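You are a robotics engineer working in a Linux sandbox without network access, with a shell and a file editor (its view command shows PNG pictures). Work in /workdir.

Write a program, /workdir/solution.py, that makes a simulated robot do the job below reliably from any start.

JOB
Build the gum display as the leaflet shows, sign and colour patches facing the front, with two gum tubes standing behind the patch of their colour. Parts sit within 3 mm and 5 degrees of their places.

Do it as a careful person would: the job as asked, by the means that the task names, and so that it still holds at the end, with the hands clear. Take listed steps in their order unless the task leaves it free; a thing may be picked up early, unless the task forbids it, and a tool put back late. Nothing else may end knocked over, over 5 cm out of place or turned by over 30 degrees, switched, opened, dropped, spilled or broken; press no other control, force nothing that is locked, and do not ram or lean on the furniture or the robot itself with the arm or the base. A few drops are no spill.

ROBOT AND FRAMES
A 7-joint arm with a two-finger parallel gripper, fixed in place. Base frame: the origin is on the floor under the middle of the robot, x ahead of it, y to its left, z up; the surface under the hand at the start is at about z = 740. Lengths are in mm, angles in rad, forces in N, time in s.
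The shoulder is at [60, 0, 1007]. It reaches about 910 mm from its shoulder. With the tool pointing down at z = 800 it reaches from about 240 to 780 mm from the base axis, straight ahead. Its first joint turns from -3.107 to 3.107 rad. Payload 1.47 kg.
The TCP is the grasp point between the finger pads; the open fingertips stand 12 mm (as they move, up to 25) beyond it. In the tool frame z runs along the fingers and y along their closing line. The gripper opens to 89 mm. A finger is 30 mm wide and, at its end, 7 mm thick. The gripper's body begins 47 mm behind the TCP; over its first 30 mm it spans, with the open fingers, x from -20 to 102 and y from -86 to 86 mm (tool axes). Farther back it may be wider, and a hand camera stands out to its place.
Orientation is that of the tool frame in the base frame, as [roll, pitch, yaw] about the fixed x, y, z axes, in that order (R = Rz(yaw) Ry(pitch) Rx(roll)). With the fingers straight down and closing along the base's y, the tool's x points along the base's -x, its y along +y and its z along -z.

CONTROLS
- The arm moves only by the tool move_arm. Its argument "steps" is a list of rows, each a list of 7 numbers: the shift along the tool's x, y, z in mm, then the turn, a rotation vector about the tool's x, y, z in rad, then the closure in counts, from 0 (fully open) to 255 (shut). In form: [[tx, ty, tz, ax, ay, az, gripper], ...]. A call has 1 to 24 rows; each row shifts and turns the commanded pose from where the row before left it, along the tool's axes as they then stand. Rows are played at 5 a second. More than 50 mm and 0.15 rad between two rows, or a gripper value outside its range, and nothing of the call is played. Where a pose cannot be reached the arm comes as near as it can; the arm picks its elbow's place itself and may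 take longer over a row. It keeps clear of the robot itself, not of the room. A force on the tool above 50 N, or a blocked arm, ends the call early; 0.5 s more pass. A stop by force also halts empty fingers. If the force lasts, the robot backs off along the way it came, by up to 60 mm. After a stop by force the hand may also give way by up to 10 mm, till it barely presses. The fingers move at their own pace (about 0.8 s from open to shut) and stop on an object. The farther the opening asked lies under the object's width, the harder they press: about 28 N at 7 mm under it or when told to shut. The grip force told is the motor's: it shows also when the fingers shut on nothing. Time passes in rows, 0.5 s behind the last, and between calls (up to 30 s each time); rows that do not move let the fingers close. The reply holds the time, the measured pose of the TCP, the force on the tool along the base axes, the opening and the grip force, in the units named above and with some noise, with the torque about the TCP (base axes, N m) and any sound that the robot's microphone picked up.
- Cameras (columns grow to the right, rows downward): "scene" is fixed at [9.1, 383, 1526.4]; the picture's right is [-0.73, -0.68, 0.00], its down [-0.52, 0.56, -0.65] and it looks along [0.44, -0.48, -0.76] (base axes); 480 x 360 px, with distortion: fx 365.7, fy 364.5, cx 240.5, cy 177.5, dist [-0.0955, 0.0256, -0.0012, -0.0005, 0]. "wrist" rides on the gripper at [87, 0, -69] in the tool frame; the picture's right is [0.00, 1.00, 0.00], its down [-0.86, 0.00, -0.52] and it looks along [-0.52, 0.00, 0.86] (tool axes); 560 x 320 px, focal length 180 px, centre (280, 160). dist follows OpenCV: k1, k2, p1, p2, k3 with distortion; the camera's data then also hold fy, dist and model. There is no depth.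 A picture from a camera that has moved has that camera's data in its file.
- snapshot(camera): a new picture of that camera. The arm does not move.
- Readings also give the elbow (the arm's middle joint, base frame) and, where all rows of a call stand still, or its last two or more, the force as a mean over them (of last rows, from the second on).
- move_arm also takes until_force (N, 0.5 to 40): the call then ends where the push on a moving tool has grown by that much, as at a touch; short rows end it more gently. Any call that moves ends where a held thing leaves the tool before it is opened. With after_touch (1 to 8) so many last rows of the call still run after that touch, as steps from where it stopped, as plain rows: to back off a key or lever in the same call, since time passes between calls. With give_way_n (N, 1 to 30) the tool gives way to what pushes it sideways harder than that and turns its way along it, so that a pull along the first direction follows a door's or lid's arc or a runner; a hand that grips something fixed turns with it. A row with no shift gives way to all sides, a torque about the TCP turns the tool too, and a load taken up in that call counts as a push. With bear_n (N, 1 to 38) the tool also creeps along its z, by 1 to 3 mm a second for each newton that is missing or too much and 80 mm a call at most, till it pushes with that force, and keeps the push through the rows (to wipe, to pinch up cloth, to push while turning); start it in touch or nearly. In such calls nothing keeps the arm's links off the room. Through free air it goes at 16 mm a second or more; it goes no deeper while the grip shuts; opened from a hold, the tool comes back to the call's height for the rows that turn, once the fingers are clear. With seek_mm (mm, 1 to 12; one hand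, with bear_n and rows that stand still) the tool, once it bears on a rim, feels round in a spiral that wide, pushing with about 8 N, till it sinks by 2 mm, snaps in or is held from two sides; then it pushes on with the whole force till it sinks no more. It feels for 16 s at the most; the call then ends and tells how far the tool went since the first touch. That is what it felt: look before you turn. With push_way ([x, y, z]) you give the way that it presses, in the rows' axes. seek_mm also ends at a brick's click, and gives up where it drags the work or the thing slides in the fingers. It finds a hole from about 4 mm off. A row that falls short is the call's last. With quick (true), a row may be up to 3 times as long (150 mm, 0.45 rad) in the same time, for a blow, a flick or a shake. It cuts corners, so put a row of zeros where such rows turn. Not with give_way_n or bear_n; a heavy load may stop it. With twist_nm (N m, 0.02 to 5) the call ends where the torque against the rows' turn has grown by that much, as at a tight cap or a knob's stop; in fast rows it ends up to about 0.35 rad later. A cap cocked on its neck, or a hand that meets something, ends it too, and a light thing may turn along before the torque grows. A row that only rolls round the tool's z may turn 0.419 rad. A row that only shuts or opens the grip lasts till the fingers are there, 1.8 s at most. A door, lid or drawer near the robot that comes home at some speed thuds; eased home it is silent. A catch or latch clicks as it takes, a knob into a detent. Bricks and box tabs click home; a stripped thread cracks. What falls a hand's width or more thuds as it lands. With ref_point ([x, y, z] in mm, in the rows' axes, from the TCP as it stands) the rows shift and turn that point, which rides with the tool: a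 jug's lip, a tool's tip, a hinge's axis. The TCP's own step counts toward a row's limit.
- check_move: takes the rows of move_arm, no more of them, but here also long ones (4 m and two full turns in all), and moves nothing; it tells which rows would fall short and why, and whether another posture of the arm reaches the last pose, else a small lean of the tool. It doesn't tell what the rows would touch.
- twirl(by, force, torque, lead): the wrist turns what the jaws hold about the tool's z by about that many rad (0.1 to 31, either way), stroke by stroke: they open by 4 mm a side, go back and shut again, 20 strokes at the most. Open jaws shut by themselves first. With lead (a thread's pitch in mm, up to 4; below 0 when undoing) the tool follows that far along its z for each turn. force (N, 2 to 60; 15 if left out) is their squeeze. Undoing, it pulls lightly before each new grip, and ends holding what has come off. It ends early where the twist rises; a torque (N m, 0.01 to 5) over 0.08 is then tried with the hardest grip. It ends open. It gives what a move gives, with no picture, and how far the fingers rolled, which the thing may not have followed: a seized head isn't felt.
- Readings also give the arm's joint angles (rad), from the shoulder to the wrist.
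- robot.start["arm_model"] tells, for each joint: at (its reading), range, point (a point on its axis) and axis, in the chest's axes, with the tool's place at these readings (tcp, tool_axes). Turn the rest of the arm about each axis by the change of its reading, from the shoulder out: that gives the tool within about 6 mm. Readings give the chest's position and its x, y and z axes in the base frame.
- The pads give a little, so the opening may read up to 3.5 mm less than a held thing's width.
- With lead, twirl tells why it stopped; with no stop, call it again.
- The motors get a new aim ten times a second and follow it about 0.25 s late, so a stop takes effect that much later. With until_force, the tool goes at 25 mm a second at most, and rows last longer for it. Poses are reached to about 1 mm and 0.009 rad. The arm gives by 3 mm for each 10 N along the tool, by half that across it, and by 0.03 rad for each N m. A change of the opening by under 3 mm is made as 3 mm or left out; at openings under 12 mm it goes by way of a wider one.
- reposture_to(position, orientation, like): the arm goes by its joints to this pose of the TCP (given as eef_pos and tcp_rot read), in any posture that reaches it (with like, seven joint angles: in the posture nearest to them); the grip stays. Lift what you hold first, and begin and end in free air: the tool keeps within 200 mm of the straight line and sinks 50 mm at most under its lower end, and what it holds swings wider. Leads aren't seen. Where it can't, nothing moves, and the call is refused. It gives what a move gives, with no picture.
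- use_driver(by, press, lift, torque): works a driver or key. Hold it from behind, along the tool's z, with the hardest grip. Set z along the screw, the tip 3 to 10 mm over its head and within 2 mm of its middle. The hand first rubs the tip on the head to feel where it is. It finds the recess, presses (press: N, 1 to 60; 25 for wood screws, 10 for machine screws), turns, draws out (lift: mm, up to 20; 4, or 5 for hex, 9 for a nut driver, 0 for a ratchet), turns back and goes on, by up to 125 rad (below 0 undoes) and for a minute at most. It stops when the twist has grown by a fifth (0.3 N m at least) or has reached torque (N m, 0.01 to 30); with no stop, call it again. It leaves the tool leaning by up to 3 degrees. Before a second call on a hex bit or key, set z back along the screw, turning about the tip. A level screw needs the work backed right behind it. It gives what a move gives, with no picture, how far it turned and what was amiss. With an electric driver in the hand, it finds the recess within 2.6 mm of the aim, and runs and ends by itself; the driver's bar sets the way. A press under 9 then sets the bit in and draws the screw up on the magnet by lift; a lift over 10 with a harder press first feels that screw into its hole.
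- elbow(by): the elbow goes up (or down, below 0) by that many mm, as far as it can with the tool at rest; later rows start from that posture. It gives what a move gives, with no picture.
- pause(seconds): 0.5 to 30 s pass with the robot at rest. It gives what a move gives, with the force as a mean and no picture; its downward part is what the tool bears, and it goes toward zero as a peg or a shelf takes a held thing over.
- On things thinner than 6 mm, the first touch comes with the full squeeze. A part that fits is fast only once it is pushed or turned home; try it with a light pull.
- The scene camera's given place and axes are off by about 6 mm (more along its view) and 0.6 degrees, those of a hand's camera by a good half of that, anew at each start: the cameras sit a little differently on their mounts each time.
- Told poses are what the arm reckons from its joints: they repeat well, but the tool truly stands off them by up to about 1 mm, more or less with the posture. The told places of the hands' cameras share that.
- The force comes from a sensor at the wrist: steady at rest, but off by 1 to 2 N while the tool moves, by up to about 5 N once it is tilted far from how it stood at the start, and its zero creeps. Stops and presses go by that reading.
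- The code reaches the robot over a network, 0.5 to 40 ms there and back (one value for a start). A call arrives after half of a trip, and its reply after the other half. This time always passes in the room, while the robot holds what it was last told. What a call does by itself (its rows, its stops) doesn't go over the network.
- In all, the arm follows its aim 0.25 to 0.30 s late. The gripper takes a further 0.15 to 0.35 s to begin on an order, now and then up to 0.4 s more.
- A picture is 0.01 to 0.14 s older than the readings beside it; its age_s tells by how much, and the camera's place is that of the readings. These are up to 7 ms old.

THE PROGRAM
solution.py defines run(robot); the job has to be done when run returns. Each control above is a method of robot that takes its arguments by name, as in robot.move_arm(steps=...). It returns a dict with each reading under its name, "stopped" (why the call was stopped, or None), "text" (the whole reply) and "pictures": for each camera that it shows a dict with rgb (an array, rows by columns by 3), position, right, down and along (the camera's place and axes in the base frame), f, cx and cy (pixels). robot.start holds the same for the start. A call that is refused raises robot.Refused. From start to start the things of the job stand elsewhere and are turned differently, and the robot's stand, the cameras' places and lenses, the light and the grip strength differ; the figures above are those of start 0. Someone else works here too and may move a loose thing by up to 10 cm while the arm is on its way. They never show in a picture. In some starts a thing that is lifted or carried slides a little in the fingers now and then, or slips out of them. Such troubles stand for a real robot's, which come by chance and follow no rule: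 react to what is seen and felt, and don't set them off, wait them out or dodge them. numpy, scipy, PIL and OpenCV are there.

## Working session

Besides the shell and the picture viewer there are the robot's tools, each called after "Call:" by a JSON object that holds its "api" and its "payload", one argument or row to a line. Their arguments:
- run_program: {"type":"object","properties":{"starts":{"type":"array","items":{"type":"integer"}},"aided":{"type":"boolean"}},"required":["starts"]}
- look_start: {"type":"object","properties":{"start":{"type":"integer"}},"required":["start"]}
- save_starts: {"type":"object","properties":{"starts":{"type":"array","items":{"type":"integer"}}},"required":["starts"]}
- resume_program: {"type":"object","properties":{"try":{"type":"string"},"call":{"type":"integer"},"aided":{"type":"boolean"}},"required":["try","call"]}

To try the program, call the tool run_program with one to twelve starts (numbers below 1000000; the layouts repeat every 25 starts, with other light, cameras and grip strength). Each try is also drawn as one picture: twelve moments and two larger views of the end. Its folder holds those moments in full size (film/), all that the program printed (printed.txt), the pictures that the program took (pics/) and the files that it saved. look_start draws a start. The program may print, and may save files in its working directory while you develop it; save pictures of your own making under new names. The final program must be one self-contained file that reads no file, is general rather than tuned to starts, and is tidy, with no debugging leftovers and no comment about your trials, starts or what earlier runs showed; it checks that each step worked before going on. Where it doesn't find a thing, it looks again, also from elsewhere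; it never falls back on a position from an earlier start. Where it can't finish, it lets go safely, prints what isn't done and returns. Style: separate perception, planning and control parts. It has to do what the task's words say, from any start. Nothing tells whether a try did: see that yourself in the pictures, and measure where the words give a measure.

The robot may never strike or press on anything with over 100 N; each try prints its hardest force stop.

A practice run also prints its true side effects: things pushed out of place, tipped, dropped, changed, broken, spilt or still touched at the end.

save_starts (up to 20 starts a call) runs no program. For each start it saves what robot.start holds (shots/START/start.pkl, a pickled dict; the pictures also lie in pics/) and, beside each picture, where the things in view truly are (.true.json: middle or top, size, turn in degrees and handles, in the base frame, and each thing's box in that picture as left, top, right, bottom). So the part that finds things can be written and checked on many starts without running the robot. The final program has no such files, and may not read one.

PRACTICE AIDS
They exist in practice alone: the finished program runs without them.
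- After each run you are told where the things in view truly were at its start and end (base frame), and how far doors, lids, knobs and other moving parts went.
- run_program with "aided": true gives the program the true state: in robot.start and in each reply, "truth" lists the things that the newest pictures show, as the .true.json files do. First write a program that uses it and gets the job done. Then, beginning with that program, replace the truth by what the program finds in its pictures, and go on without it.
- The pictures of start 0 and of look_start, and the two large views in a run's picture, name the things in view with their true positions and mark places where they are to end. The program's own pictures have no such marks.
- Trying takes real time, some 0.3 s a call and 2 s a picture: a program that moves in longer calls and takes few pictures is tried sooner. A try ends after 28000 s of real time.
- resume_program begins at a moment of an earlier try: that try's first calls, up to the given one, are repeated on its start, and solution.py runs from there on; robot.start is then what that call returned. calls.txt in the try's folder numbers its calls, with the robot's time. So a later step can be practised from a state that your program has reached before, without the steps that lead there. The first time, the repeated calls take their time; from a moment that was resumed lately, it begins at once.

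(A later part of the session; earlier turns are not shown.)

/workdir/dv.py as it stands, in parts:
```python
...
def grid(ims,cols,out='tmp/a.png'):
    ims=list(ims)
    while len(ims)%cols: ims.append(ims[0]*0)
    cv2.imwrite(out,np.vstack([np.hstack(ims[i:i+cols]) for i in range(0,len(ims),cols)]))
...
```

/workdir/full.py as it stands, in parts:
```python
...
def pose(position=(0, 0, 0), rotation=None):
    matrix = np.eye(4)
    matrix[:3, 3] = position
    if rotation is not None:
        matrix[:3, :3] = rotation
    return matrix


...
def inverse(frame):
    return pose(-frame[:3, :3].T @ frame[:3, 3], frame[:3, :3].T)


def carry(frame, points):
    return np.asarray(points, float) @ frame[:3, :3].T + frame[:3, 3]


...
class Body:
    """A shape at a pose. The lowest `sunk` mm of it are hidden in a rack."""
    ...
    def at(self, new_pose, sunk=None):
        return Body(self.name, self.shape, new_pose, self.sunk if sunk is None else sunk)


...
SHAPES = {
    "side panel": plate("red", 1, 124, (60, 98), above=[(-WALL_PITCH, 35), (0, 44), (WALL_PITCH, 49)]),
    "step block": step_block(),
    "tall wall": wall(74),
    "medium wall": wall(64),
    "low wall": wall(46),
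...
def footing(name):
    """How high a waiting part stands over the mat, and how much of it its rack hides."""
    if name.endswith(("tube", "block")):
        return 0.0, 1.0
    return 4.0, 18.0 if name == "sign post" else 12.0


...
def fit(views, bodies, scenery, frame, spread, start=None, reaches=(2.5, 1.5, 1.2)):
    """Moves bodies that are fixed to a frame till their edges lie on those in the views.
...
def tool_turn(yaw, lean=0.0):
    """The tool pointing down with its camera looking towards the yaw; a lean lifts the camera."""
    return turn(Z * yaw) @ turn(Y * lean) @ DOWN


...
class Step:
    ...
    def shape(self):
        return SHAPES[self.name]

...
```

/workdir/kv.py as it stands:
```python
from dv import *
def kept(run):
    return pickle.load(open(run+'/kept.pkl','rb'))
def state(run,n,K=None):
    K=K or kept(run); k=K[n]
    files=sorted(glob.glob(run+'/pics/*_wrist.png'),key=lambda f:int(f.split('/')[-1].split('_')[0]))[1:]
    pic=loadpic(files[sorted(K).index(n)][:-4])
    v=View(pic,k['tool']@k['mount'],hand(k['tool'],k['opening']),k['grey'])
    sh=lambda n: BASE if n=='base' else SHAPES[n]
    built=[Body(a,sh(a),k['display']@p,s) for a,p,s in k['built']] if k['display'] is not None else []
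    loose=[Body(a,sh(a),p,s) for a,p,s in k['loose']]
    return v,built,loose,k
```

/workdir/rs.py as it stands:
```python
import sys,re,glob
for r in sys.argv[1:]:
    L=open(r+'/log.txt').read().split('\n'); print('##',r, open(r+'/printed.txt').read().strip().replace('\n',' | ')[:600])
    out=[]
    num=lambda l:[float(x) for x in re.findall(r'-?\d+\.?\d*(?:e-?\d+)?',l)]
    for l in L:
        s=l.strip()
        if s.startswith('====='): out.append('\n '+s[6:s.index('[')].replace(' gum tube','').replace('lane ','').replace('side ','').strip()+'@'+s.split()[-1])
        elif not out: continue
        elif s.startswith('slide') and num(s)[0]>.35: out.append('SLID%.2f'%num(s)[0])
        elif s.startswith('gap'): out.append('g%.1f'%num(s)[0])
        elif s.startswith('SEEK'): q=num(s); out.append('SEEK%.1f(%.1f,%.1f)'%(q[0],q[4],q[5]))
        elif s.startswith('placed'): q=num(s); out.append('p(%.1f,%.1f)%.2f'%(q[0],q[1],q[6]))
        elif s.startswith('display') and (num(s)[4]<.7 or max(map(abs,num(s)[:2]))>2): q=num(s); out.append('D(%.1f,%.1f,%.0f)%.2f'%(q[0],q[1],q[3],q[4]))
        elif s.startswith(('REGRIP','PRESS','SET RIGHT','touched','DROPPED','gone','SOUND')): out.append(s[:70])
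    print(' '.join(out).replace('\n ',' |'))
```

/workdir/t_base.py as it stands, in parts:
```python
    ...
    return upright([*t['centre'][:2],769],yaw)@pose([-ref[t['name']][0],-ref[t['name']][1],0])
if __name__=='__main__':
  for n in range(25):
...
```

```bash
cd /workdir && python rs.py runs/024_start23 runs/024_start16 runs/024_start4 runs/023_start19; grep -n -B6 -A3 "DROPPED" runs/024_start23/log.txt | cut -c1-260
```

```text
## runs/024_start23 lane divider: it slipped out of the fingers | lane divider: it slipped out of the fingers | sign post: it slipped out of the fingers | sign post: it slipped out of the fingers | purple gum tube: it slipped out of the fingers
 |panel@58 g12.1 SEEK0.1(-0.5,0.5) p(-0.3,-0.3)0.76  |panel@78 g11.9 SEEK0.2(-1.5,-0.4) p(-0.1,0.4)0.69  |step block@99 g-0.2 p(0.1,0.0)0.86  |tall wall@123 SLID0.41 g-0.0 p(-0.0,-0.1)0.92  |medium wall@143 SLID0.80 REGRIP touched 4.84 g28.1 SEEK-1.9(-3.5,-0.3) p(0.3,-0.2)0.90  |low wall@185 g0.2 p(0.4,-0.2)0.83  |divider@215 D(0.4,-0.2,1)0.67 SLID0.39 g-0.2 p(-0.2,0.0)0.73  |divider@240 DROPPED at [620.5 236.3 936.1] from [604.04 218.17 752.99] g13.5 SEEK13.4(3.9,-0.9) REGRIP touched 2.45 g21.7 SEEK21.2(-0.3,1.6) REGRIP touched -0.05 g21.7 SEEK-2.3(-3.1,0.3) p(-0.4,0.1)0.86  |divider@328 SOUND 337  | elbow: [207.9, 77.8, 1253.0] | joints allow a turn about  DROPPED at [525.6 350.4 929.4] from [632.72 192.68 753.04] g-5.8 p(-0.2,0.6)0.73  |sign post@373 DROPPED at [ 350.   555.3 1048.3] from [349.46 555.33 753.09] g0.2 p(0.3,0.1)0.81  |sign post@417 SOUND 426 , 195.0, 1201.7] | joints allow a turn about the tool's z of DROPPED at [ 334.2  583.2 1019. ] from [293.04 611.83 752.9 ] g0.3 p(-0.0,0.4)0.64  |header sign@463 g-0.2 p(0.2,1.4)0.91  |teal@489 g0.1 p(-1.9,-0.3)0.79  |orange@516 g-0.1 p(-1.6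,0.2)0.92  |purple@541 g0.5 p(-2.5,0.3)0.82 SET RIGHT [-2.47  0.26] -0.56  |white@566 g0.0 p(-2.5,0.5)0.92 SET RIGHT [-2.48  0.54] -0.84  |teal@586 D(0.1,-0.1,3)0.61 g0.6 D(0.2,0.1,-4)0.65 p(-0.6,0.1)0.73  |orange@612 D(-0.8,0.0,1)0.68 g0.1 D(0.3,0.1,3)0.62 p(-0.6,0.1)0.92  |purple@634 DROPPED at [507.3  40.  959.7] from [512.48  39.96 749.2 ] D(-0.7,0.1,-1)0.56 g-0.0 D(0.7,0.3,2)0.66 p(-3.6,-0.7)0.75 SET RIGHT [-3.64 -0.73] 0.43  |white@684 D(-1.1,0.2,-6)0.60 g0.1 D(0.5,-0.3,4)0.62 p(-2.9,0.4)0.96 SET RIGHT [-2.94  0.43] -0.73
## runs/024_start16 step block: it had to be set aside first; trying again | lane divider: it slipped out of the fingers | Not finished: no lane divider was found
 |panel@59 g0.0 p(0.4,0.2)0.65  |panel@83 g0.4 p(-0.1,0.3)0.77  |step block@108 g0.0 p(0.2,-0.1)0.91  |tall wall@149 g-0.0 p(0.1,-0.1)0.87  |medium wall@171 g-0.3 p(0.7,-0.1)0.71  |low wall@197 SLID0.74 REGRIP touched 17.0 g-1.9 p(0.4,-0.2)0.79  |divider@239 g0.3 p(-0.1,-0.4)0.66  |divider@264 g0.2 p(-0.4,-0.0)0.57  |divider@285 g44.4 SEEK42.1(0.3,-3.0) SEEK19.0(-1.2,-2.3) SEEK17.6(-2.3,-2.6) REGRIP SOUND 308 elbow: [209.0, -124.0, 1233.2] | joints allow a turn about t DROPPED at [ 501.5 -420.   917.5] from [ 480.53 -411.3   752.33]
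## runs/024_start4 step block: it slipped out of the fingers | step block: it had to be set aside first; trying again
 |panel@60 g0.8 p(-0.2,-0.3)0.71  |panel@81 g11.2 SEEK0.4(-1.4,-0.2) p(-0.0,0.5)0.76  |step block@103 DROPPED at [296.1 487.3 906.3] from [302.51 471.78 749.16] g4.1 p(0.1,-0.1)0.98 PRESS True -0.17  |tall wall@170 g0.2 p(0.1,-0.5)0.89  |medium wall@190 g6.4 SEEK6.4(1.0,1.8) REGRIP touched 9.71 D(-2.4,-0.7,-5)0.60 g11.8 SEEK-1.9(-4.1,-2.7) p(0.5,-0.1)0.80  |low wall@245 g-0.0 p(0.4,-0.3)0.79  |divider@270 g0.3 p(0.2,0.0)0.87  |divider@290 g0.0 p(-0.4,0.1)0.73  |divider@315 SLID0.62 g0.4 p(-0.2,-0.2)0.73  |sign post@335 g-0.1 p(0.1,-0.1)0.64  |sign post@356 D(-2.2,-0.6,15)0.80 g-0.0 p(0.1,0.2)0.70  |header sign@377 g-0.1 p(0.3,0.5)0.85  |teal@403 g0.4 p(-1.7,-0.8)0.82  |orange@425 g-0.1 p(-0.6,0.6)0.93  |purple@446 g0.3 p(-1.3,0.3)0.93  |white@472 g-0.1 p(0.6,-0.2)0.94  |teal@497 D(-0.8,-0.3,5)0.61 SLID0.96 g5.4 D(0.3,-0.0,-3)0.69 p(-0.4,0.7)0.79 PRESS True -0.02  |orange@522 g0.5 D(-0.2,-0.1,-1)0.64 p(-0.6,0.1)0.93  |purple@547 g0.2 p(-0.4,0.2)0.72  |white@573 g0.0 D(-0.1,-0.1,2)0.66 p(-1.6,-0.0)0.96
## runs/023_start19 purple gum tube: it slipped out of the fingers
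 |panel@59 SLID0.71 REGRIP touched 8.18 g12.2 SEEK-1.4(0.9,1.4) p(-0.1,-0.4)0.79  |panel@97 g0.2 p(0.1,0.3)0.77  |step block@126 g0.1 D(0.1,0.8,-0)0.64 p(0.2,-0.4)0.98  |tall wall@145 g0.1 p(0.1,-0.1)0.93  |medium wall@170 g0.3 p(0.5,-0.0)0.71  |low wall@190 g0.3 p(0.2,-0.6)0.82  |divider@218 g-0.1 D(-0.0,0.1,-2)0.65 p(0.2,-0.4)0.78  |divider@239 SLID0.62 REGRIP touched 7.15 g21.8 SEEK16.8(-0.7,6.0) SEEK17.0(-1.7,16.3) REGRIP touched 0.35 g20.0 SEEK-2.2(-3.0,0.1) p(0.6,0.2)0.76  |divider@302 SLID0.47 g0.5 p(0.3,-0.1)0.82  |sign post@326 g-0.2 p(0.2,-0.0)0.60  |sign post@349 g-0.1 p(0.2,0.0)0.80  |header sign@369 g0.1 p(0.0,4.5)0.74 SET RIGHT [0.   4.51] 15.0 p(-0.1,1.0)0.73  |teal@422 SLID0.90 g3.4 p(-0.9,-0.4)0.76 PRESS True 0.38  |orange@445 g0.2 p(0.7,0.2)0.93  |purple@465 SOUND 474 154, 0.01] | elbow: [179.1, 14.0, 1280.1] | joints allow a t DROPPED at [ 649.7   70.4 1054.1] from [653.62  66.11 749.98] g0.0 p(-0.9,0.1)0.76  |white@511 g0.6 p(0.1,0.4)0.96  |teal@534 D(0.1,-0.6,1)0.64 g0.3 p(-1.0,0.2)0.79  |orange@558 D(0.3,-0.1,3)0.63 g0.2 D(-0.7,0.4,-1)0.69 p(-0.9,-0.2)0.77  |purple@578 D(0.0,0.0,-1)0.65 g0.1 D(-0.0,-0.3,1)0.65 p(-0.5,-0.4)0.73  |white@598 D(0.3,0.3,1)0.68 SLID0.46 g0.4 D(-0.2,0.1,1)0.65 p(-0.6,0.8)0.92
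277-   at grasp [ 0.55  0.    0.12  3.72 -0.43 -1.93]
278-   closed 4.8 27.5 [0.2, 0.1, 0.1]
279-   A
280-   snap 247
281-   held [ 0.09 -0.24  0.   -0.36  0.06  2.57] 0.61 31
282-   stopped: 249 stopped in row 6: the held thing left the tool [620.5 236.3 936.1] [-0.1, -0.1, 0.3] 0.0
283:DROPPED at [620.5 236.3 936.1] from [604.04 218.17 752.99]
284-   snap 252
285-   snap 255
286-   snap 258
--
358-   closed 4.8 26.3 [-0.3, 0.5, -0.2]
359-   A
360-   snap 335
361-   held [-0.31 -0.22  0.   -0.19 -0.1   0.76] 0.81 37
362-SOUND 337  | elbow: [207.9, 77.8, 1253.0] | joints allow a turn about the tool's z of: [3.316, -3.491] | chest position: [-0.1, -0.1, 1007.1] | chest axes: [[1.0, 0.0001, 0.0], [-0.0001, 1.0, 0.0], [0.0, 0.0, 1.0]] | heard: thud | stopped in row 12: the he
363-   stopped: 337 stopped in row 12: the held thing left the tool [525.6 350.4 929.4] [-0.1, 0.6, 0.0] 0.0
364:DROPPED at [525.6 350.4 929.4] from [632.72 192.68 753.04]
365-   snap 340
366-   snap 343
367-   snap 346
--
398-   at grasp [ 1.24  0.06 -0.02 -3.36 -2.78  6.87]
399-   closed 15.9 28.1 [-0.1, 0.2, 0.0]
400-   A
401-   snap 380
402-   held [ 0.24 -0.41 -0.   -0.4   1.69  0.75] 0.59 28
403-   stopped: 382 stopped in row 6: the held thing left the tool [ 350.   555.3 1048.3] [-0.2, 0.3, -0.6] 0.0
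404:DROPPED at [ 350.   555.3 1048.3] from [349.46 555.33 753.09]
405-   snap 385
406-   snap 388
407-   snap 391
--
436-   closed 15.9 27.6 [-0.2, 0.2, 0.0]
437-   A
438-   snap 424
439-   held [ 0.32 -0.53  0.   -0.64  4.3   0.34] 0.64 32
440-SOUND 426 , 195.0, 1201.7] | joints allow a turn about the tool's z of: [2.793, -3.665] | chest position: [-0.1, -0.2, 1007.1] | chest axes: [[1.0, 0.0003, -0.0001], [-0.0003, 1.0, 0.0001], [0.0001, -0.0001, 1.0]] | heard: thud | stopped in row 8: the held
441-   stopped: 426 stopped in row 8: the held thing left the tool [ 334.2  583.2 1019. ] [0.2, -0.1, 0.1] 0.0
442:DROPPED at [ 334.2  583.2 1019. ] from [293.04 611.83 752.9 ]
443-   snap 429
444-   snap 432
445-   snap 435
--
631-   at grasp [ 0.35 -0.44 -0.67 -4.67 -1.33 -6.47]
632-   closed 34.8 28.2 [-0.3, 0.3, 0.1]
633-   A
634-   snap 641
635-   held [-0.25 -0.06 -0.01 -1.77 -0.29  0.07] 0.75 35
636-   stopped: 643 stopped in row 4: the held thing left the tool [507.3  40.  959.7] [-0.6, 0.4, -0.9] 0.0
637:DROPPED at [507.3  40.  959.7] from [512.48  39.96 749.2 ]
638-   snap 646
639-move error [-0.27  0.7  -0.65  0.98  7.97 11.05]
640-   snap 650
```

```bash
cd /workdir && ls runs/024_start23 runs/024_start23/film | head -40; sed -n 283,295p runs/024_start23/log.txt | cut -c1-200;  sed -n 364,378p runs/024_start23/log.txt | cut -c1-200; grep -A12 "DROPPED at \[ 350\|DROPPED at \[ 334\|DROPPED at \[507" runs/024_start23/log.txt | cut -c1-200; python - <<'E'
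from kv import *
K=kept('runs/024_start23')
for n in (247,252,335,340,380,385,424,429,641,646):
    t=K[n]['truth']
    print(n,[(x['name'],x['centre'],x.get('yaw'),x.get('tilt')) for x in t if any(w in x['name'] for w in (('divider',) if n<370 else ('post',) if n<500 else ('purple',)))])
print(t[0])
E
```

```text
runs/024_start23:
calls.txt
film
film.png
kept.pkl
log.txt
pics
printed.txt
solution.py

runs/024_start23/film:
00_0s.png
01_32s.png
02_90s.png
03_129s.png
04_183s.png
05_263s.png
06_371s.png
07_527s.png
08_728s.png
09_852s.png
10_996s.png
11_1139s.png
DROPPED at [620.5 236.3 936.1] from [604.04 218.17 752.99]
   snap 252
   snap 255
   snap 258
   snap 261
   snap 264
    lane divider [612.87 227.41 753.12] 46.67 0.58 124
    lane divider [621.08 231.76 753.15] 43.44 0.43 116
    lane divider [599.18 212.39 753.08] 44.55 0.46 121
found lane divider [  -3.4  -227.89  -17.99   -0.      0.      1.28]
grasp [24.    0.   45.42] [180.   0.] [ 5.5  10.04]
   snap 267
   see lane divider [ -0.87  -1.2    0.01  -0.12  -0.02 -22.87] 0.69 56 63 [0.5  0.89 0.88]
DROPPED at [525.6 350.4 929.4] from [632.72 192.68 753.04]
   snap 340
   snap 343
   snap 346
   snap 349
   snap 352
    lane divider [571.17 261.6  753.11] 45.97 0.61 94
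    lane divider [574.67 264.97 753.12] -137.72 0.5 99
    lane divider [560.54 251.23 753.1 ] 46.13 0.44 75
found lane divider [  -7.8  -173.1   -18.     -0.01    0.01    0.73]
grasp [24.    0.   45.42] [180.   0.] [5.5  8.26]
   snap 355
   see lane divider [-0.51  2.27  0.   -0.04 -0.05  1.15] 0.58 56 61 [0.25 0.93 0.9 ]
   see teal gum tube [-0.47  0.48  0.   -0.03 -0.03  0.  ] 0.71 11 11 [0.5  0.5  0.92]
   see orange gum tube [-0.42  0.11 -0.    0.    0.01 -0.  ] 0.62 2 2 [0.75 0.5  0.75]
DROPPED at [ 350.   555.3 1048.3] from [349.46 555.33 753.09]
   snap 385
   snap 388
   snap 391
   snap 394
   snap 397
    sign post [350.49 555.32 753.33] 49.85 0.86 126
    sign post [500.83 406.38 753.13] 43.86 0.04 8
    sign post [395.79 479.51 753.1 ] 109.19 0.08 18
found sign post [ 44.75 190.85 -17.79  -0.01  -0.01   4.86]
grasp [  0.     0.   129.99] [180.   0.] [ 7.08 15.  ]
   snap 400
   see sign post [-0.81  0.07 -0.    0.   -0.24  1.21] 0.69 41 51 [0.59 0.91 0.79]
--
DROPPED at [ 334.2  583.2 1019. ] from [293.04 611.83 752.9 ]
   snap 429
   snap 432
   snap 435
   snap 438
   snap 441
    sign post [293.26 612.43 753.17] 47.72 0.75 93
    sign post [529.15 414.61 753.15] 45.69 0.24 65
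    sign post [499.41 410.39 753.11] 47.41 0.06 13
found sign post [ 43.97 270.46 -17.94  -0.03   0.03   2.98]
grasp [  0.     0.   129.99] [180.   0.] [ 7.08 15.  ]
   snap 444
   see sign post [-0.61  0.02 -0.    0.11 -0.21 -9.96] 0.82 44 50 [0.77 0.91 0.87]
--
DROPPED at [507.3  40.  959.7] from [512.48  39.96 749.2 ]
   snap 646
move error [-0.27  0.7  -0.65  0.98  7.97 11.05]
   snap 650
   snap 653
   snap 656
   snap 659
    purple gum tube [513.02  40.33 749.12] -0.0 0.93 148
found purple gum tube [-206.19 -287.94  -22.      0.     -0.02  -45.33]
grasp [-4.84  0.   86.88] [180.    11.46] [ 2.02 15.  ]
   snap 662
   see purple gum tube [ 0.45 -0.36 -0.01  0.37 -0.19  0.  ] 0.86 38 42 [0.83 0.95 0.89]
   see white gum tube [-0.23 -0.33  0.    0.01 -0.01 -0.  ] 0.61 7 9 [0.5  0.73 0.73]
247 [('lane divider', [419.0, 422.0, 825.0], -45.0, 0), ('lane divider', [604.0, 219.0, 777.0], -45.0, 0), ('lane divider', [631.0, 192.0, 777.0], -45.0, 0)]
252 [('lane divider', [419.0, 422.0, 825.0], -45.0, 0), ('lane divider', [615.0, 228.0, 783.0], -45.0, 6), ('lane divider', [631.0, 192.0, 777.0], -45.0, 0)]
335 [('lane divider', [419.0, 422.0, 825.0], -45.0, 0), ('lane divider', [453.0, 389.0, 825.0], -45.0, 0), ('lane divider', [632.0, 192.0, 777.0], -45.0, 0)]
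340 [('lane divider', [419.0, 422.0, 825.0], -45.0, 0), ('lane divider', [453.0, 389.0, 825.0], -45.0, 0), ('lane divider', [569.0, 262.0, 789.0], -44.0, 0)]
380 [('sign post', [293.0, 612.0, 820.0], -45.0, 0), ('sign post', [350.0, 555.0, 821.0], -45.0, 0)]
385 [('sign post', [293.0, 612.0, 820.0], -45.0, 0), ('sign post', [350.0, 555.0, 820.0], -40.0, 0)]
424 [('sign post', [294.0, 612.0, 821.0], -45.0, 0), ('sign post', [559.0, 390.0, 824.0], -45.0, 0)]
429 [('sign post', [293.0, 612.0, 820.0], -44.0, 0), ('sign post', [559.0, 390.0, 824.0], -45.0, 0)]
641 []
646 []
{'name': 'side panel', 'centre': [520.0, 322.0, 806.0], 'size': [5.0, 124.0, 98.0], 'yaw': -45.0, 'tilt': 0, 'foot_top_z': [757.0, 855.0]}
```

```bash
cd /workdir && cat > t_p.py <<'E'
import sys
from kv import *
run=sys.argv[1]; K=kept(run)
ims=[]
for n in sys.argv[2:]:
    v,b,l,k=state(run,int(n),K)
    im=cv2.resize(np.uint8(255*(v.rgb[:,:,::-1]/255)**.8),None,fx=1.4,fy=1.4,interpolation=cv2.INTER_CUBIC)[::-1,::-1].copy()
    cv2.putText(im,n,(10,440),0,.8,(0,255,255),2); ims.append(im)
grid(ims,2)
E
python t_p.py runs/024_start23 252 258 340 346 349 352; cp tmp/a.png tmp/b.png; grep -A8 DROPPED runs/024_start16/log.txt | cut -c1-200
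```

```text
DROPPED at [ 501.5 -420.   917.5] from [ 480.53 -411.3   752.33]
   snap 311
   snap 314
   snap 317
   snap 320
   snap 323
    lane divider [ 478.43 -429.04  752.46] -4.88 0.26 46
    lane divider [ 478.89 -429.37  752.46] 174.62 0.24 44
    lane divider [ 493.73 -430.17  752.46] -3.92 0.19 38
```

View /workdir/tmp/b.png

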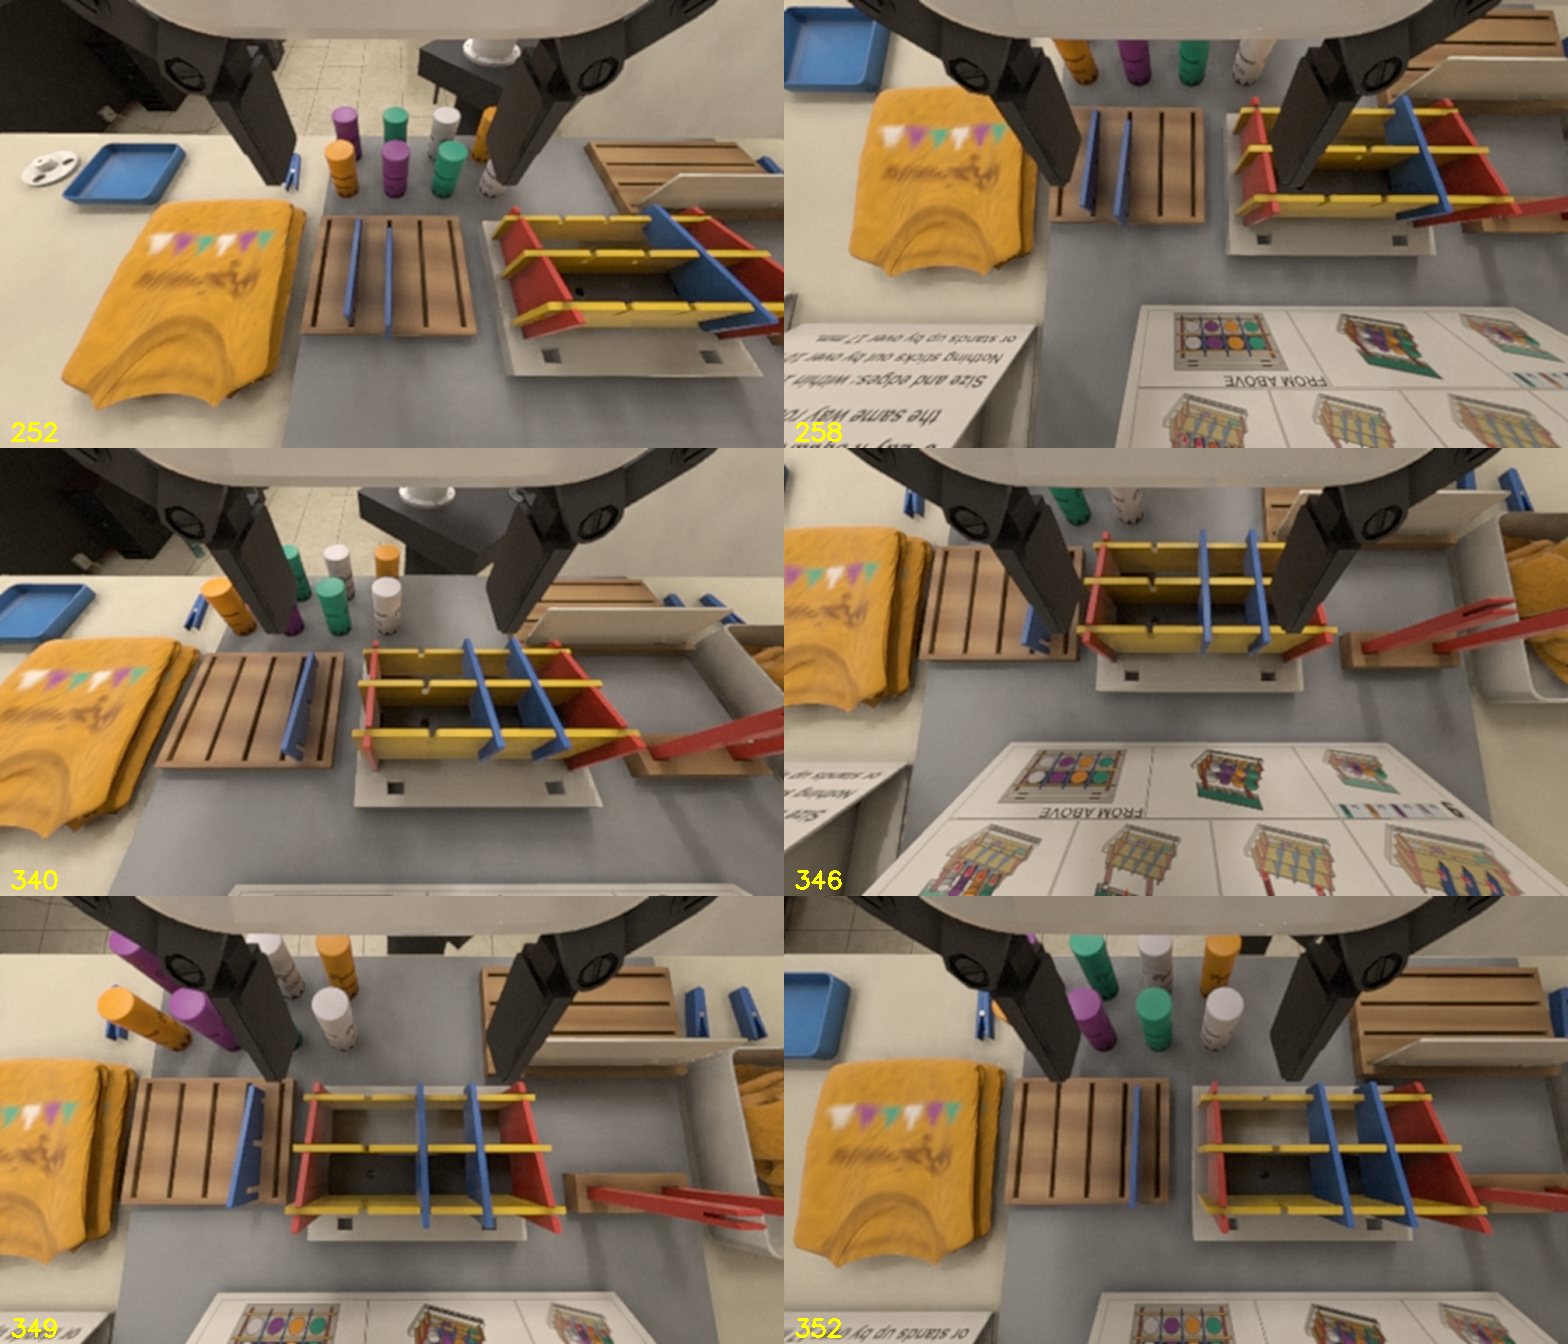

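```bash
cd /workdir && awk '/===== lane divider.*285/,0' runs/024_start16/log.txt | cut -c1-250 | head -40; python - <<'E'
from kv import *
K=kept('runs/024_start16')
print([n for n in K if n>280])
for n in [n for n in K if 280<n<315]:
    t=K[n]['truth']
    print(n,K[n]['tool'][:3,3],[(x['centre'],x.get('yaw'),x.get('tilt')) for x in t if 'divider' in x['name']])
E
sed -n 285,312p runs/024_start16/calls.txt | tr '\n' ';'
```

```text
===== lane divider [  0.  -47.5  30. ] call 285
grasp [24.    0.   45.42] [180.   0.] [ 5.5  10.28]
   snap 288
   see lane divider [ 0.15  0.46 -0.    0.12 -0.11 -2.85] 0.73 61 63 [0.5  0.97 0.95]
   see teal gum tube [ 0.    0.01 -0.   -0.03  0.02 -0.  ] 0.69 6 6 [0.5  0.88 0.88]
   see orange gum tube [ 0.03 -0.83  0.    0.01  0.   -0.  ] 0.56 7 11 [0.5  0.62 0.62]
   see purple gum tube [0. 0. 0. 0. 0. 0.] 0.0 0 0 [0.5  0.62 0.62]
   at grasp [ 0.06 -0.36  0.54  3.71  2.19  3.01]
   closed 5.1 18.1 [0.0, -0.3, 0.7]
   A
   snap 292
   held [-0.15 -0.34  0.    1.44  0.02  1.86] 0.73 39
   snap 297
   display [0.18 0.21 0.  ] -2.45 0.78 527
   slide 0.0 0.33
   held [-0.02 -0.34 -0.    1.24 -0.03 -1.47] 0.55 36
   stopped: 303 stopped in row 6: touch [ 519.1 -194.6  889.6] [0.0, 0.4, 1.1] 4.8
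   gap 44.36 [0.0, 0.4, 1.1] [  0.36   0.15 -44.36   3.9    6.8    1.46]
   SEEK gap 42.06 [-1.1, -0.3, 7.3] [  0.33  -3.05 -42.05  -1.17   9.82  10.47]
   stopped: 305 stopped in row 2: it sank and bears again, or is held from two sides [ 517.6 -192.1  864.2] [-0.5, 0.1, 1.2] 5.1
   SEEK gap 18.96 [-0.5, 0.1, 1.2] [ -1.22  -2.27 -18.95 -30.98 -59.34   9.73]
   SEEK gap 17.56 [2.3, -3.0, 7.8] [ -2.33  -2.65 -17.55 -37.34 -39.15  -4.13]
REGRIP
SOUND 308 elbow: [209.0, -124.0, 1233.2] | joints allow a turn about the tool's z of: [4.189, -2.443] | chest position: [0.2, -0.0, 1007.2] | chest axes: [[1.0, -0.0001, 0.0], [0.0001, 1.0, 0.0], [0.0, 0.0, 1.0]] | heard: thud | stopped in row 11: th
   stopped: 308 stopped in row 11: the held thing left the tool [ 501.5 -420.   917.5] [-0.1, 0.5, 0.2] 0.0
DROPPED at [ 501.5 -420.   917.5] from [ 480.53 -411.3   752.33]
   snap 311
   snap 314
   snap 317
   snap 320
   snap 323
    lane divider [ 478.43 -429.04  752.46] -4.88 0.26 46
    lane divider [ 478.89 -429.37  752.46] 174.62 0.24 44
    lane divider [ 493.73 -430.17  752.46] -3.92 0.19 38
   snap 326
   snap 329
   snap 332
   snap 335
   snap 338
   snap 341
[285, 288, 292, 297, 311, 314, 317, 320, 323, 326, 329, 332, 335, 338, 341, 344, 347, 350, 353, 356, 359, 362, 365, 368, 371, 374, 377, 380, 383, 386, 389, 392, 395, 398, 402, 405]
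285 [ 518.3 -146.4  898.6] [([495.0, -98.0, 825.0], -90.0, 0), ([495.0, -146.0, 825.0], -90.0, 0), ([482.0, -411.0, 777.0], -90.0, 0)]
288 [ 503.7 -411.8  851.8] [([495.0, -98.0, 825.0], -90.0, 0), ([495.0, -146.0, 825.0], -90.0, 0), ([482.0, -411.0, 777.0], -90.0, 0)]
292 [ 504.5 -411.1  797.1] [([495.0, -98.0, 825.0], -90.0, 0), ([495.0, -146.0, 825.0], -90.0, 0), ([482.0, -411.0, 777.0], -90.0, 0)]
297 [ 518.9 -193.7  897.3] [([495.0, -98.0, 825.0], -90.0, 0), ([495.0, -146.0, 825.0], -90.0, 0), ([497.0, -193.0, 856.0], -90.0, 0)]
311 [ 501.5 -419.7  947.8] [([495.0, -98.0, 825.0], -90.0, 0), ([495.0, -145.0, 825.0], -90.0, 0), ([477.0, -421.0, 767.0], -95.0, 90)]
314 [ 562.  -423.9  945.1] [([495.0, -98.0, 825.0], -90.0, 0), ([495.0, -145.0, 825.0], -90.0, 0), ([477.0, -421.0, 767.0], -95.0, 90)]
285 437.8 s snapshot;286 438.7 s check_move;287 442.0 s move_arm;288 442.0 s snapshot;289 445.6 s move_arm;290 446.6 s move_arm;291 448.1 s move_arm;292 448.1 s snapshot;293 449.8 s move_arm;294 453.6 s move_arm;295 455.3 s move_arm;296 456.2 s move_arm;297 456.2 s snapshot;298 457.9 s move_arm;299 458.8 s move_arm;300 459.9 s move_arm;301 461.0 s move_arm;302 462.1 s move_arm;303 463.8 s move_arm;304 480.9 s move_arm;305 494.3 s move_arm;306 511.4 s move_arm;307 514.4 s move_arm;308 516.8 s move_arm;309 518.9 s move_arm;310 520.6 s move_arm;311 520.6 s snapshot;312 520.6 s check_move;
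```

```bash
cd /workdir && python t_p.py runs/024_start16 292 297 311 317
```

```text
(no output)
```

View /workdir/tmp/a.png

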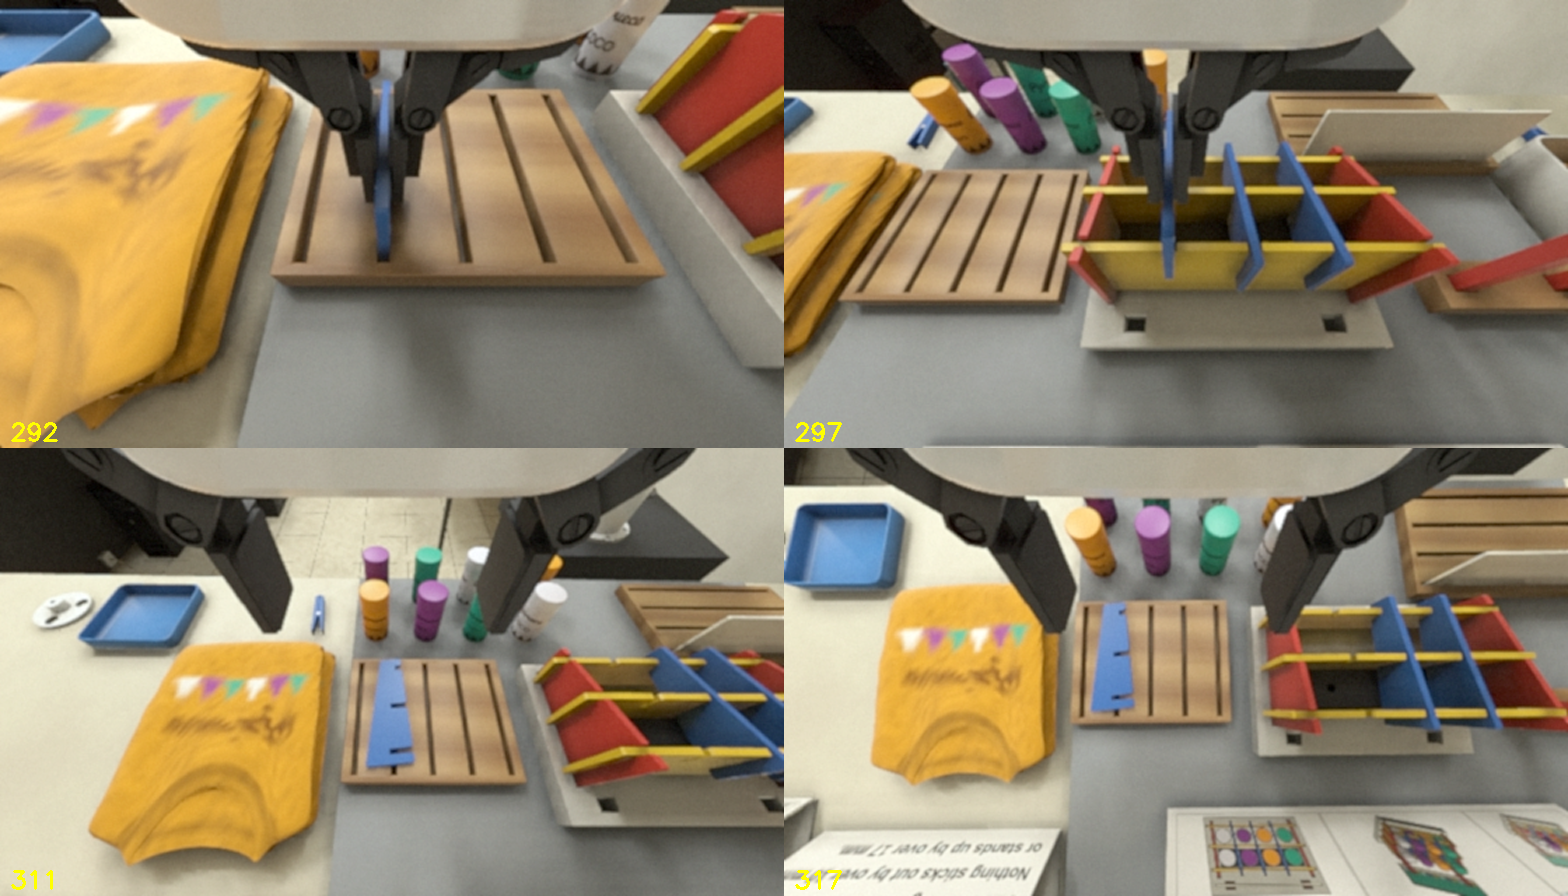

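```bash
cd /workdir && export OMP_NUM_THREADS=1 OPENBLAS_NUM_THREADS=1 && cat t_s2.py | head -40
python - <<'E'
import json,glob
print(open(glob.glob('shots/0/pics/*scene.true.json')[0]).read()[:1500])
E
```

```text
from kv import *
import sys,re,copy
for r in sys.argv[1:]:
  K=kept(r)
  L=open(r+'/log.txt').read().split('\n'); print(r); out=[]
  for i,l in enumerate(L):
    if l.startswith('====='): name=l[6:l.index(' (')]; first=True
    if l.startswith('grasp'):
        q=[float(x) for x in re.findall(r'-?\d+\.?\d*',l)]; hold=pose(q[:3],tool_turn(*np.radians(q[3:5])))
    if l.strip()=='A': na=int(L[i+1].split()[-1])
    if 'width' in l and first:
        first=False
        n=int(L[i-1].split()[-1]); a,b,lo,k=state(r,na,K); v,_,_,_=state(r,n,K)
        body=Body(name,SHAPES[name],k['tool']@inverse(hold),footing(name)[1]+2)
        res=fit([a],[body],[],k['tool'],(1.5,1,.1,.004,.001,.006),reaches=(4,2.5,1.5))
        body=body.at(res.pose@inverse(hold))
        v.place,v.hand=a.place,a.hand
        old,new=(Traces(w,body,[],4,1) for w in (a,v))
        m,f=old.peaks(2.5); cross=f&(np.abs(old.normals[:,1])>.7)
        m2,f2=new.peaks(1.3,m)
        st=old.strength[np.arange(len(old)),np.rint((m-old.steps[0])/old.STEP).astype(int)]
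        ws=[old.trust*cross,old.trust*cross*np.where(old.profile,1,.25), old.trust*cross*ramp(st,5,15)]
        out.append(f"{name[:6]}:{cross.sum()}/"+"/".join(f"{(w@~f2)/(w.sum()+.3)*100:.0f}" for w in ws)+f"({ws[1].sum():.0f})")
  print(*out)
{"time_s": 0.0, "things": [{"name": "side panel", "centre": [482.0, -235.0, 802.0], "size": [5.0, 124.0, 98.0], "yaw": -90.0, "tilt": 0, "foot_top_z": [753.0, 851.0], "box": [247, 113, 282, 156]}, {"name": "side panel", "centre": [482.0, -349.0, 802.0], "size": [5.0, 124.0, 98.0], "yaw": -90.0, "tilt": 0, "foot_top_z": [753.0, 851.0], "box": [271, 95, 306, 136]}, {"name": "step block", "centre": [462.0, 184.0, 763.0], "size": [176.0, 38.0, 28.0], "yaw": -90.0, "tilt": 0, "foot_top_z": [749.0, 777.0], "box": [123, 209, 191, 270]}, {"name": "low wall", "centre": [280.0, 157.0, 776.0], "size": [216.0, 5.0, 46.0], "yaw": -90.0, "tilt": 0, "foot_top_z": [753.0, 799.0], "box": [180, 239, 253, 314]}, {"name": "medium wall", "centre": [356.0, 157.0, 785.0], "size": [216.0, 5.0, 64.0], "yaw": -90.0, "tilt": 0, "foot_top_z": [753.0, 817.0], "box": [155, 217, 229, 292]}, {"name": "tall wall", "centre": [318.0, 157.0, 790.0], "size": [216.0, 5.0, 74.0], "yaw": -90.0, "tilt": 0, "foot_top_z": [753.0, 827.0], "box": [166, 224, 240, 303]}, {"name": "lane divider", "centre": [482.0, -197.0, 777.0], "size": [5.0, 120.0, 48.0], "yaw": -90.0, "tilt": 0, "foot_top_z": [753.0, 801.0], "box": [240, 132, 272, 163]}, {"name": "lane divider", "centre": [482.0, -273.0, 777.0], "size": [5.0, 120.0, 48.0], "yaw": -90.0, "tilt": 0, "foot_top_z": [753.0, 801.0], "box": [259, 121, 288, 149]}, {"name": "lane divider", "centre": [482.0, -311.0, 777.0], "size": [5.0, 120.0, 48.0], "yaw": -90.0, "tilt": 0, "fo
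```

```bash
cd /workdir && export OMP_NUM_THREADS=1 OPENBLAS_NUM_THREADS=1 && cat > pairs.py <<'E'
from kv import *
import re
def pairs(runs):
  """(run, name, grip view, hover view, held body in tool frame, true shift in tool frame, tilt)"""
  for r in runs:
    K=kept(r); L=open(r+'/log.txt').read().split('\n'); na=None
    for i,l in enumerate(L):
        if l.startswith('====='): name=l[6:l.index('[')].strip()
        if l.startswith('grasp'):
            q=[float(x) for x in re.findall(r'-?\d+\.?\d*',l)]; hold=pose(q[:3],tool_turn(*np.radians(q[3:5]))); fresh=True
        if l.strip()=='A': na=int(L[i+1].split()[-1]) if fresh else None; fresh=False
        if l.strip().startswith('slide') and na:
            n=int([x for x in L[i-3:i] if 'snap' in x][-1].split()[-1]); a,_,_,k=state(r,na,K); v,b,lo,k2=state(r,n,K)
            body=Body(name,SHAPES[name],k['tool']@inverse(hold),footing(name)[1]+2)
            res=fit([a],[body],[],k['tool'],(1.5,1,.1,.004,.001,.006),reaches=(4,2.5,1.5))
            held=body.at(inverse(k['tool'])@res.pose@inverse(hold))
            def tr(k):
                c=[x for x in (k['truth'] or []) if x['name']==name]
                if not c: return None
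                x=min(c,key=lambda x:np.linalg.norm(np.array(x['centre'])-carry(k['tool']@held.pose,np.mean(held.shape.bounds,0))))
                return carry(inverse(k['tool']),x['centre']),x['tilt']
            t0,t1=tr(k),tr(k2); na=None
            if t0 and t1: yield dict(run=r[5:],n=n,name=name,a=a,v=v,held=held,shift=t1[0]-t0[0],tilt=t1[1],score=l.split()[1:],scenery=b+lo)
if __name__=='__main__':
    P=list(pairs(sorted(glob.glob('runs/024_*'))[:]if 0 else [r for r in sorted(glob.glob('runs/024_*')) if 'start6' not in r]))
    print(len(P))
    for p in P:
        if np.linalg.norm(p['shift'])>1.8 or p['tilt']>0 or float(p['score'][0])>.3: print(p['run'],p['n'],p['name'],p['shift'].round(0),p['tilt'],p['score'])
    ims=[]
    for p in P:
        if (np.linalg.norm(p['shift'])>2.5 or p['tilt']>0) and 'tube' not in p['name']:
            for w in (p['a'],p['v']):
                im=cv2.resize(np.uint8(255*(w.rgb[:,245:315,::-1]/255)**.8),None,fx=2,fy=2,interpolation=cv2.INTER_CUBIC)[::-1,::-1].copy()
                cv2.putText(im,str(p['n']),(5,20),0,.6,(0,0,255),2); ims.append(im)
    grid(ims,len(ims))
E
python pairs.py
```

```text
73
024_start10 358 header sign [-1.  0.  1.] 0 ['0.8', '2.21']
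024_start10 404 teal gum tube [-0.  0.  1.] 1 ['0.1', '11.93']
024_start10 517 orange gum tube [ 1. -0.  0.] 1 ['0.08', '11.93']
024_start16 71 side panel [-0.  1. -0.] 1 ['0.04', '4.07']
024_start16 214 low wall [-0.  0. 16.] 0 ['0.74', '4.07']
024_start16 251 lane divider [ 0. -1.  3.] 3 ['0.0', '3.76']
024_start16 297 lane divider [ 1. -0. 21.] 0 ['0.0', '0.33']
024_start23 135 tall wall [-0.  0. -0.] 0 ['0.41', '6.38']
024_start23 155 medium wall [-0.  0.  3.] 0 ['0.8', '6.38']
024_start23 227 lane divider [-0.  0.  1.] 0 ['0.39', '4.0']
024_start23 276 lane divider [1. 0. 0.] 6 ['0.0', '0.0']
024_start23 409 sign post [0. 1. 1.] 0 ['0.35', '8.65']
024_start4 155 step block [ 0. -0.  4.] 0 ['0.17', '11.38']
024_start4 202 medium wall [0. 1. 6.] 0 ['0.19', '4.38']
024_start4 327 lane divider [-0. -0. -0.] 0 ['0.62', '0.5']
024_start4 510 teal gum tube [-0. -0.  5.] 0 ['0.96', '12.26']
024_start9 71 side panel [ 1. -0.  5.] 1 ['0.21', '6.8']
024_start9 413 teal gum tube [ 0. -0. -0.] 1 ['0.01', '11.93']
024_start9 514 orange gum tube [-1. -0. -1.] 1 ['0.05', '11.93']
```

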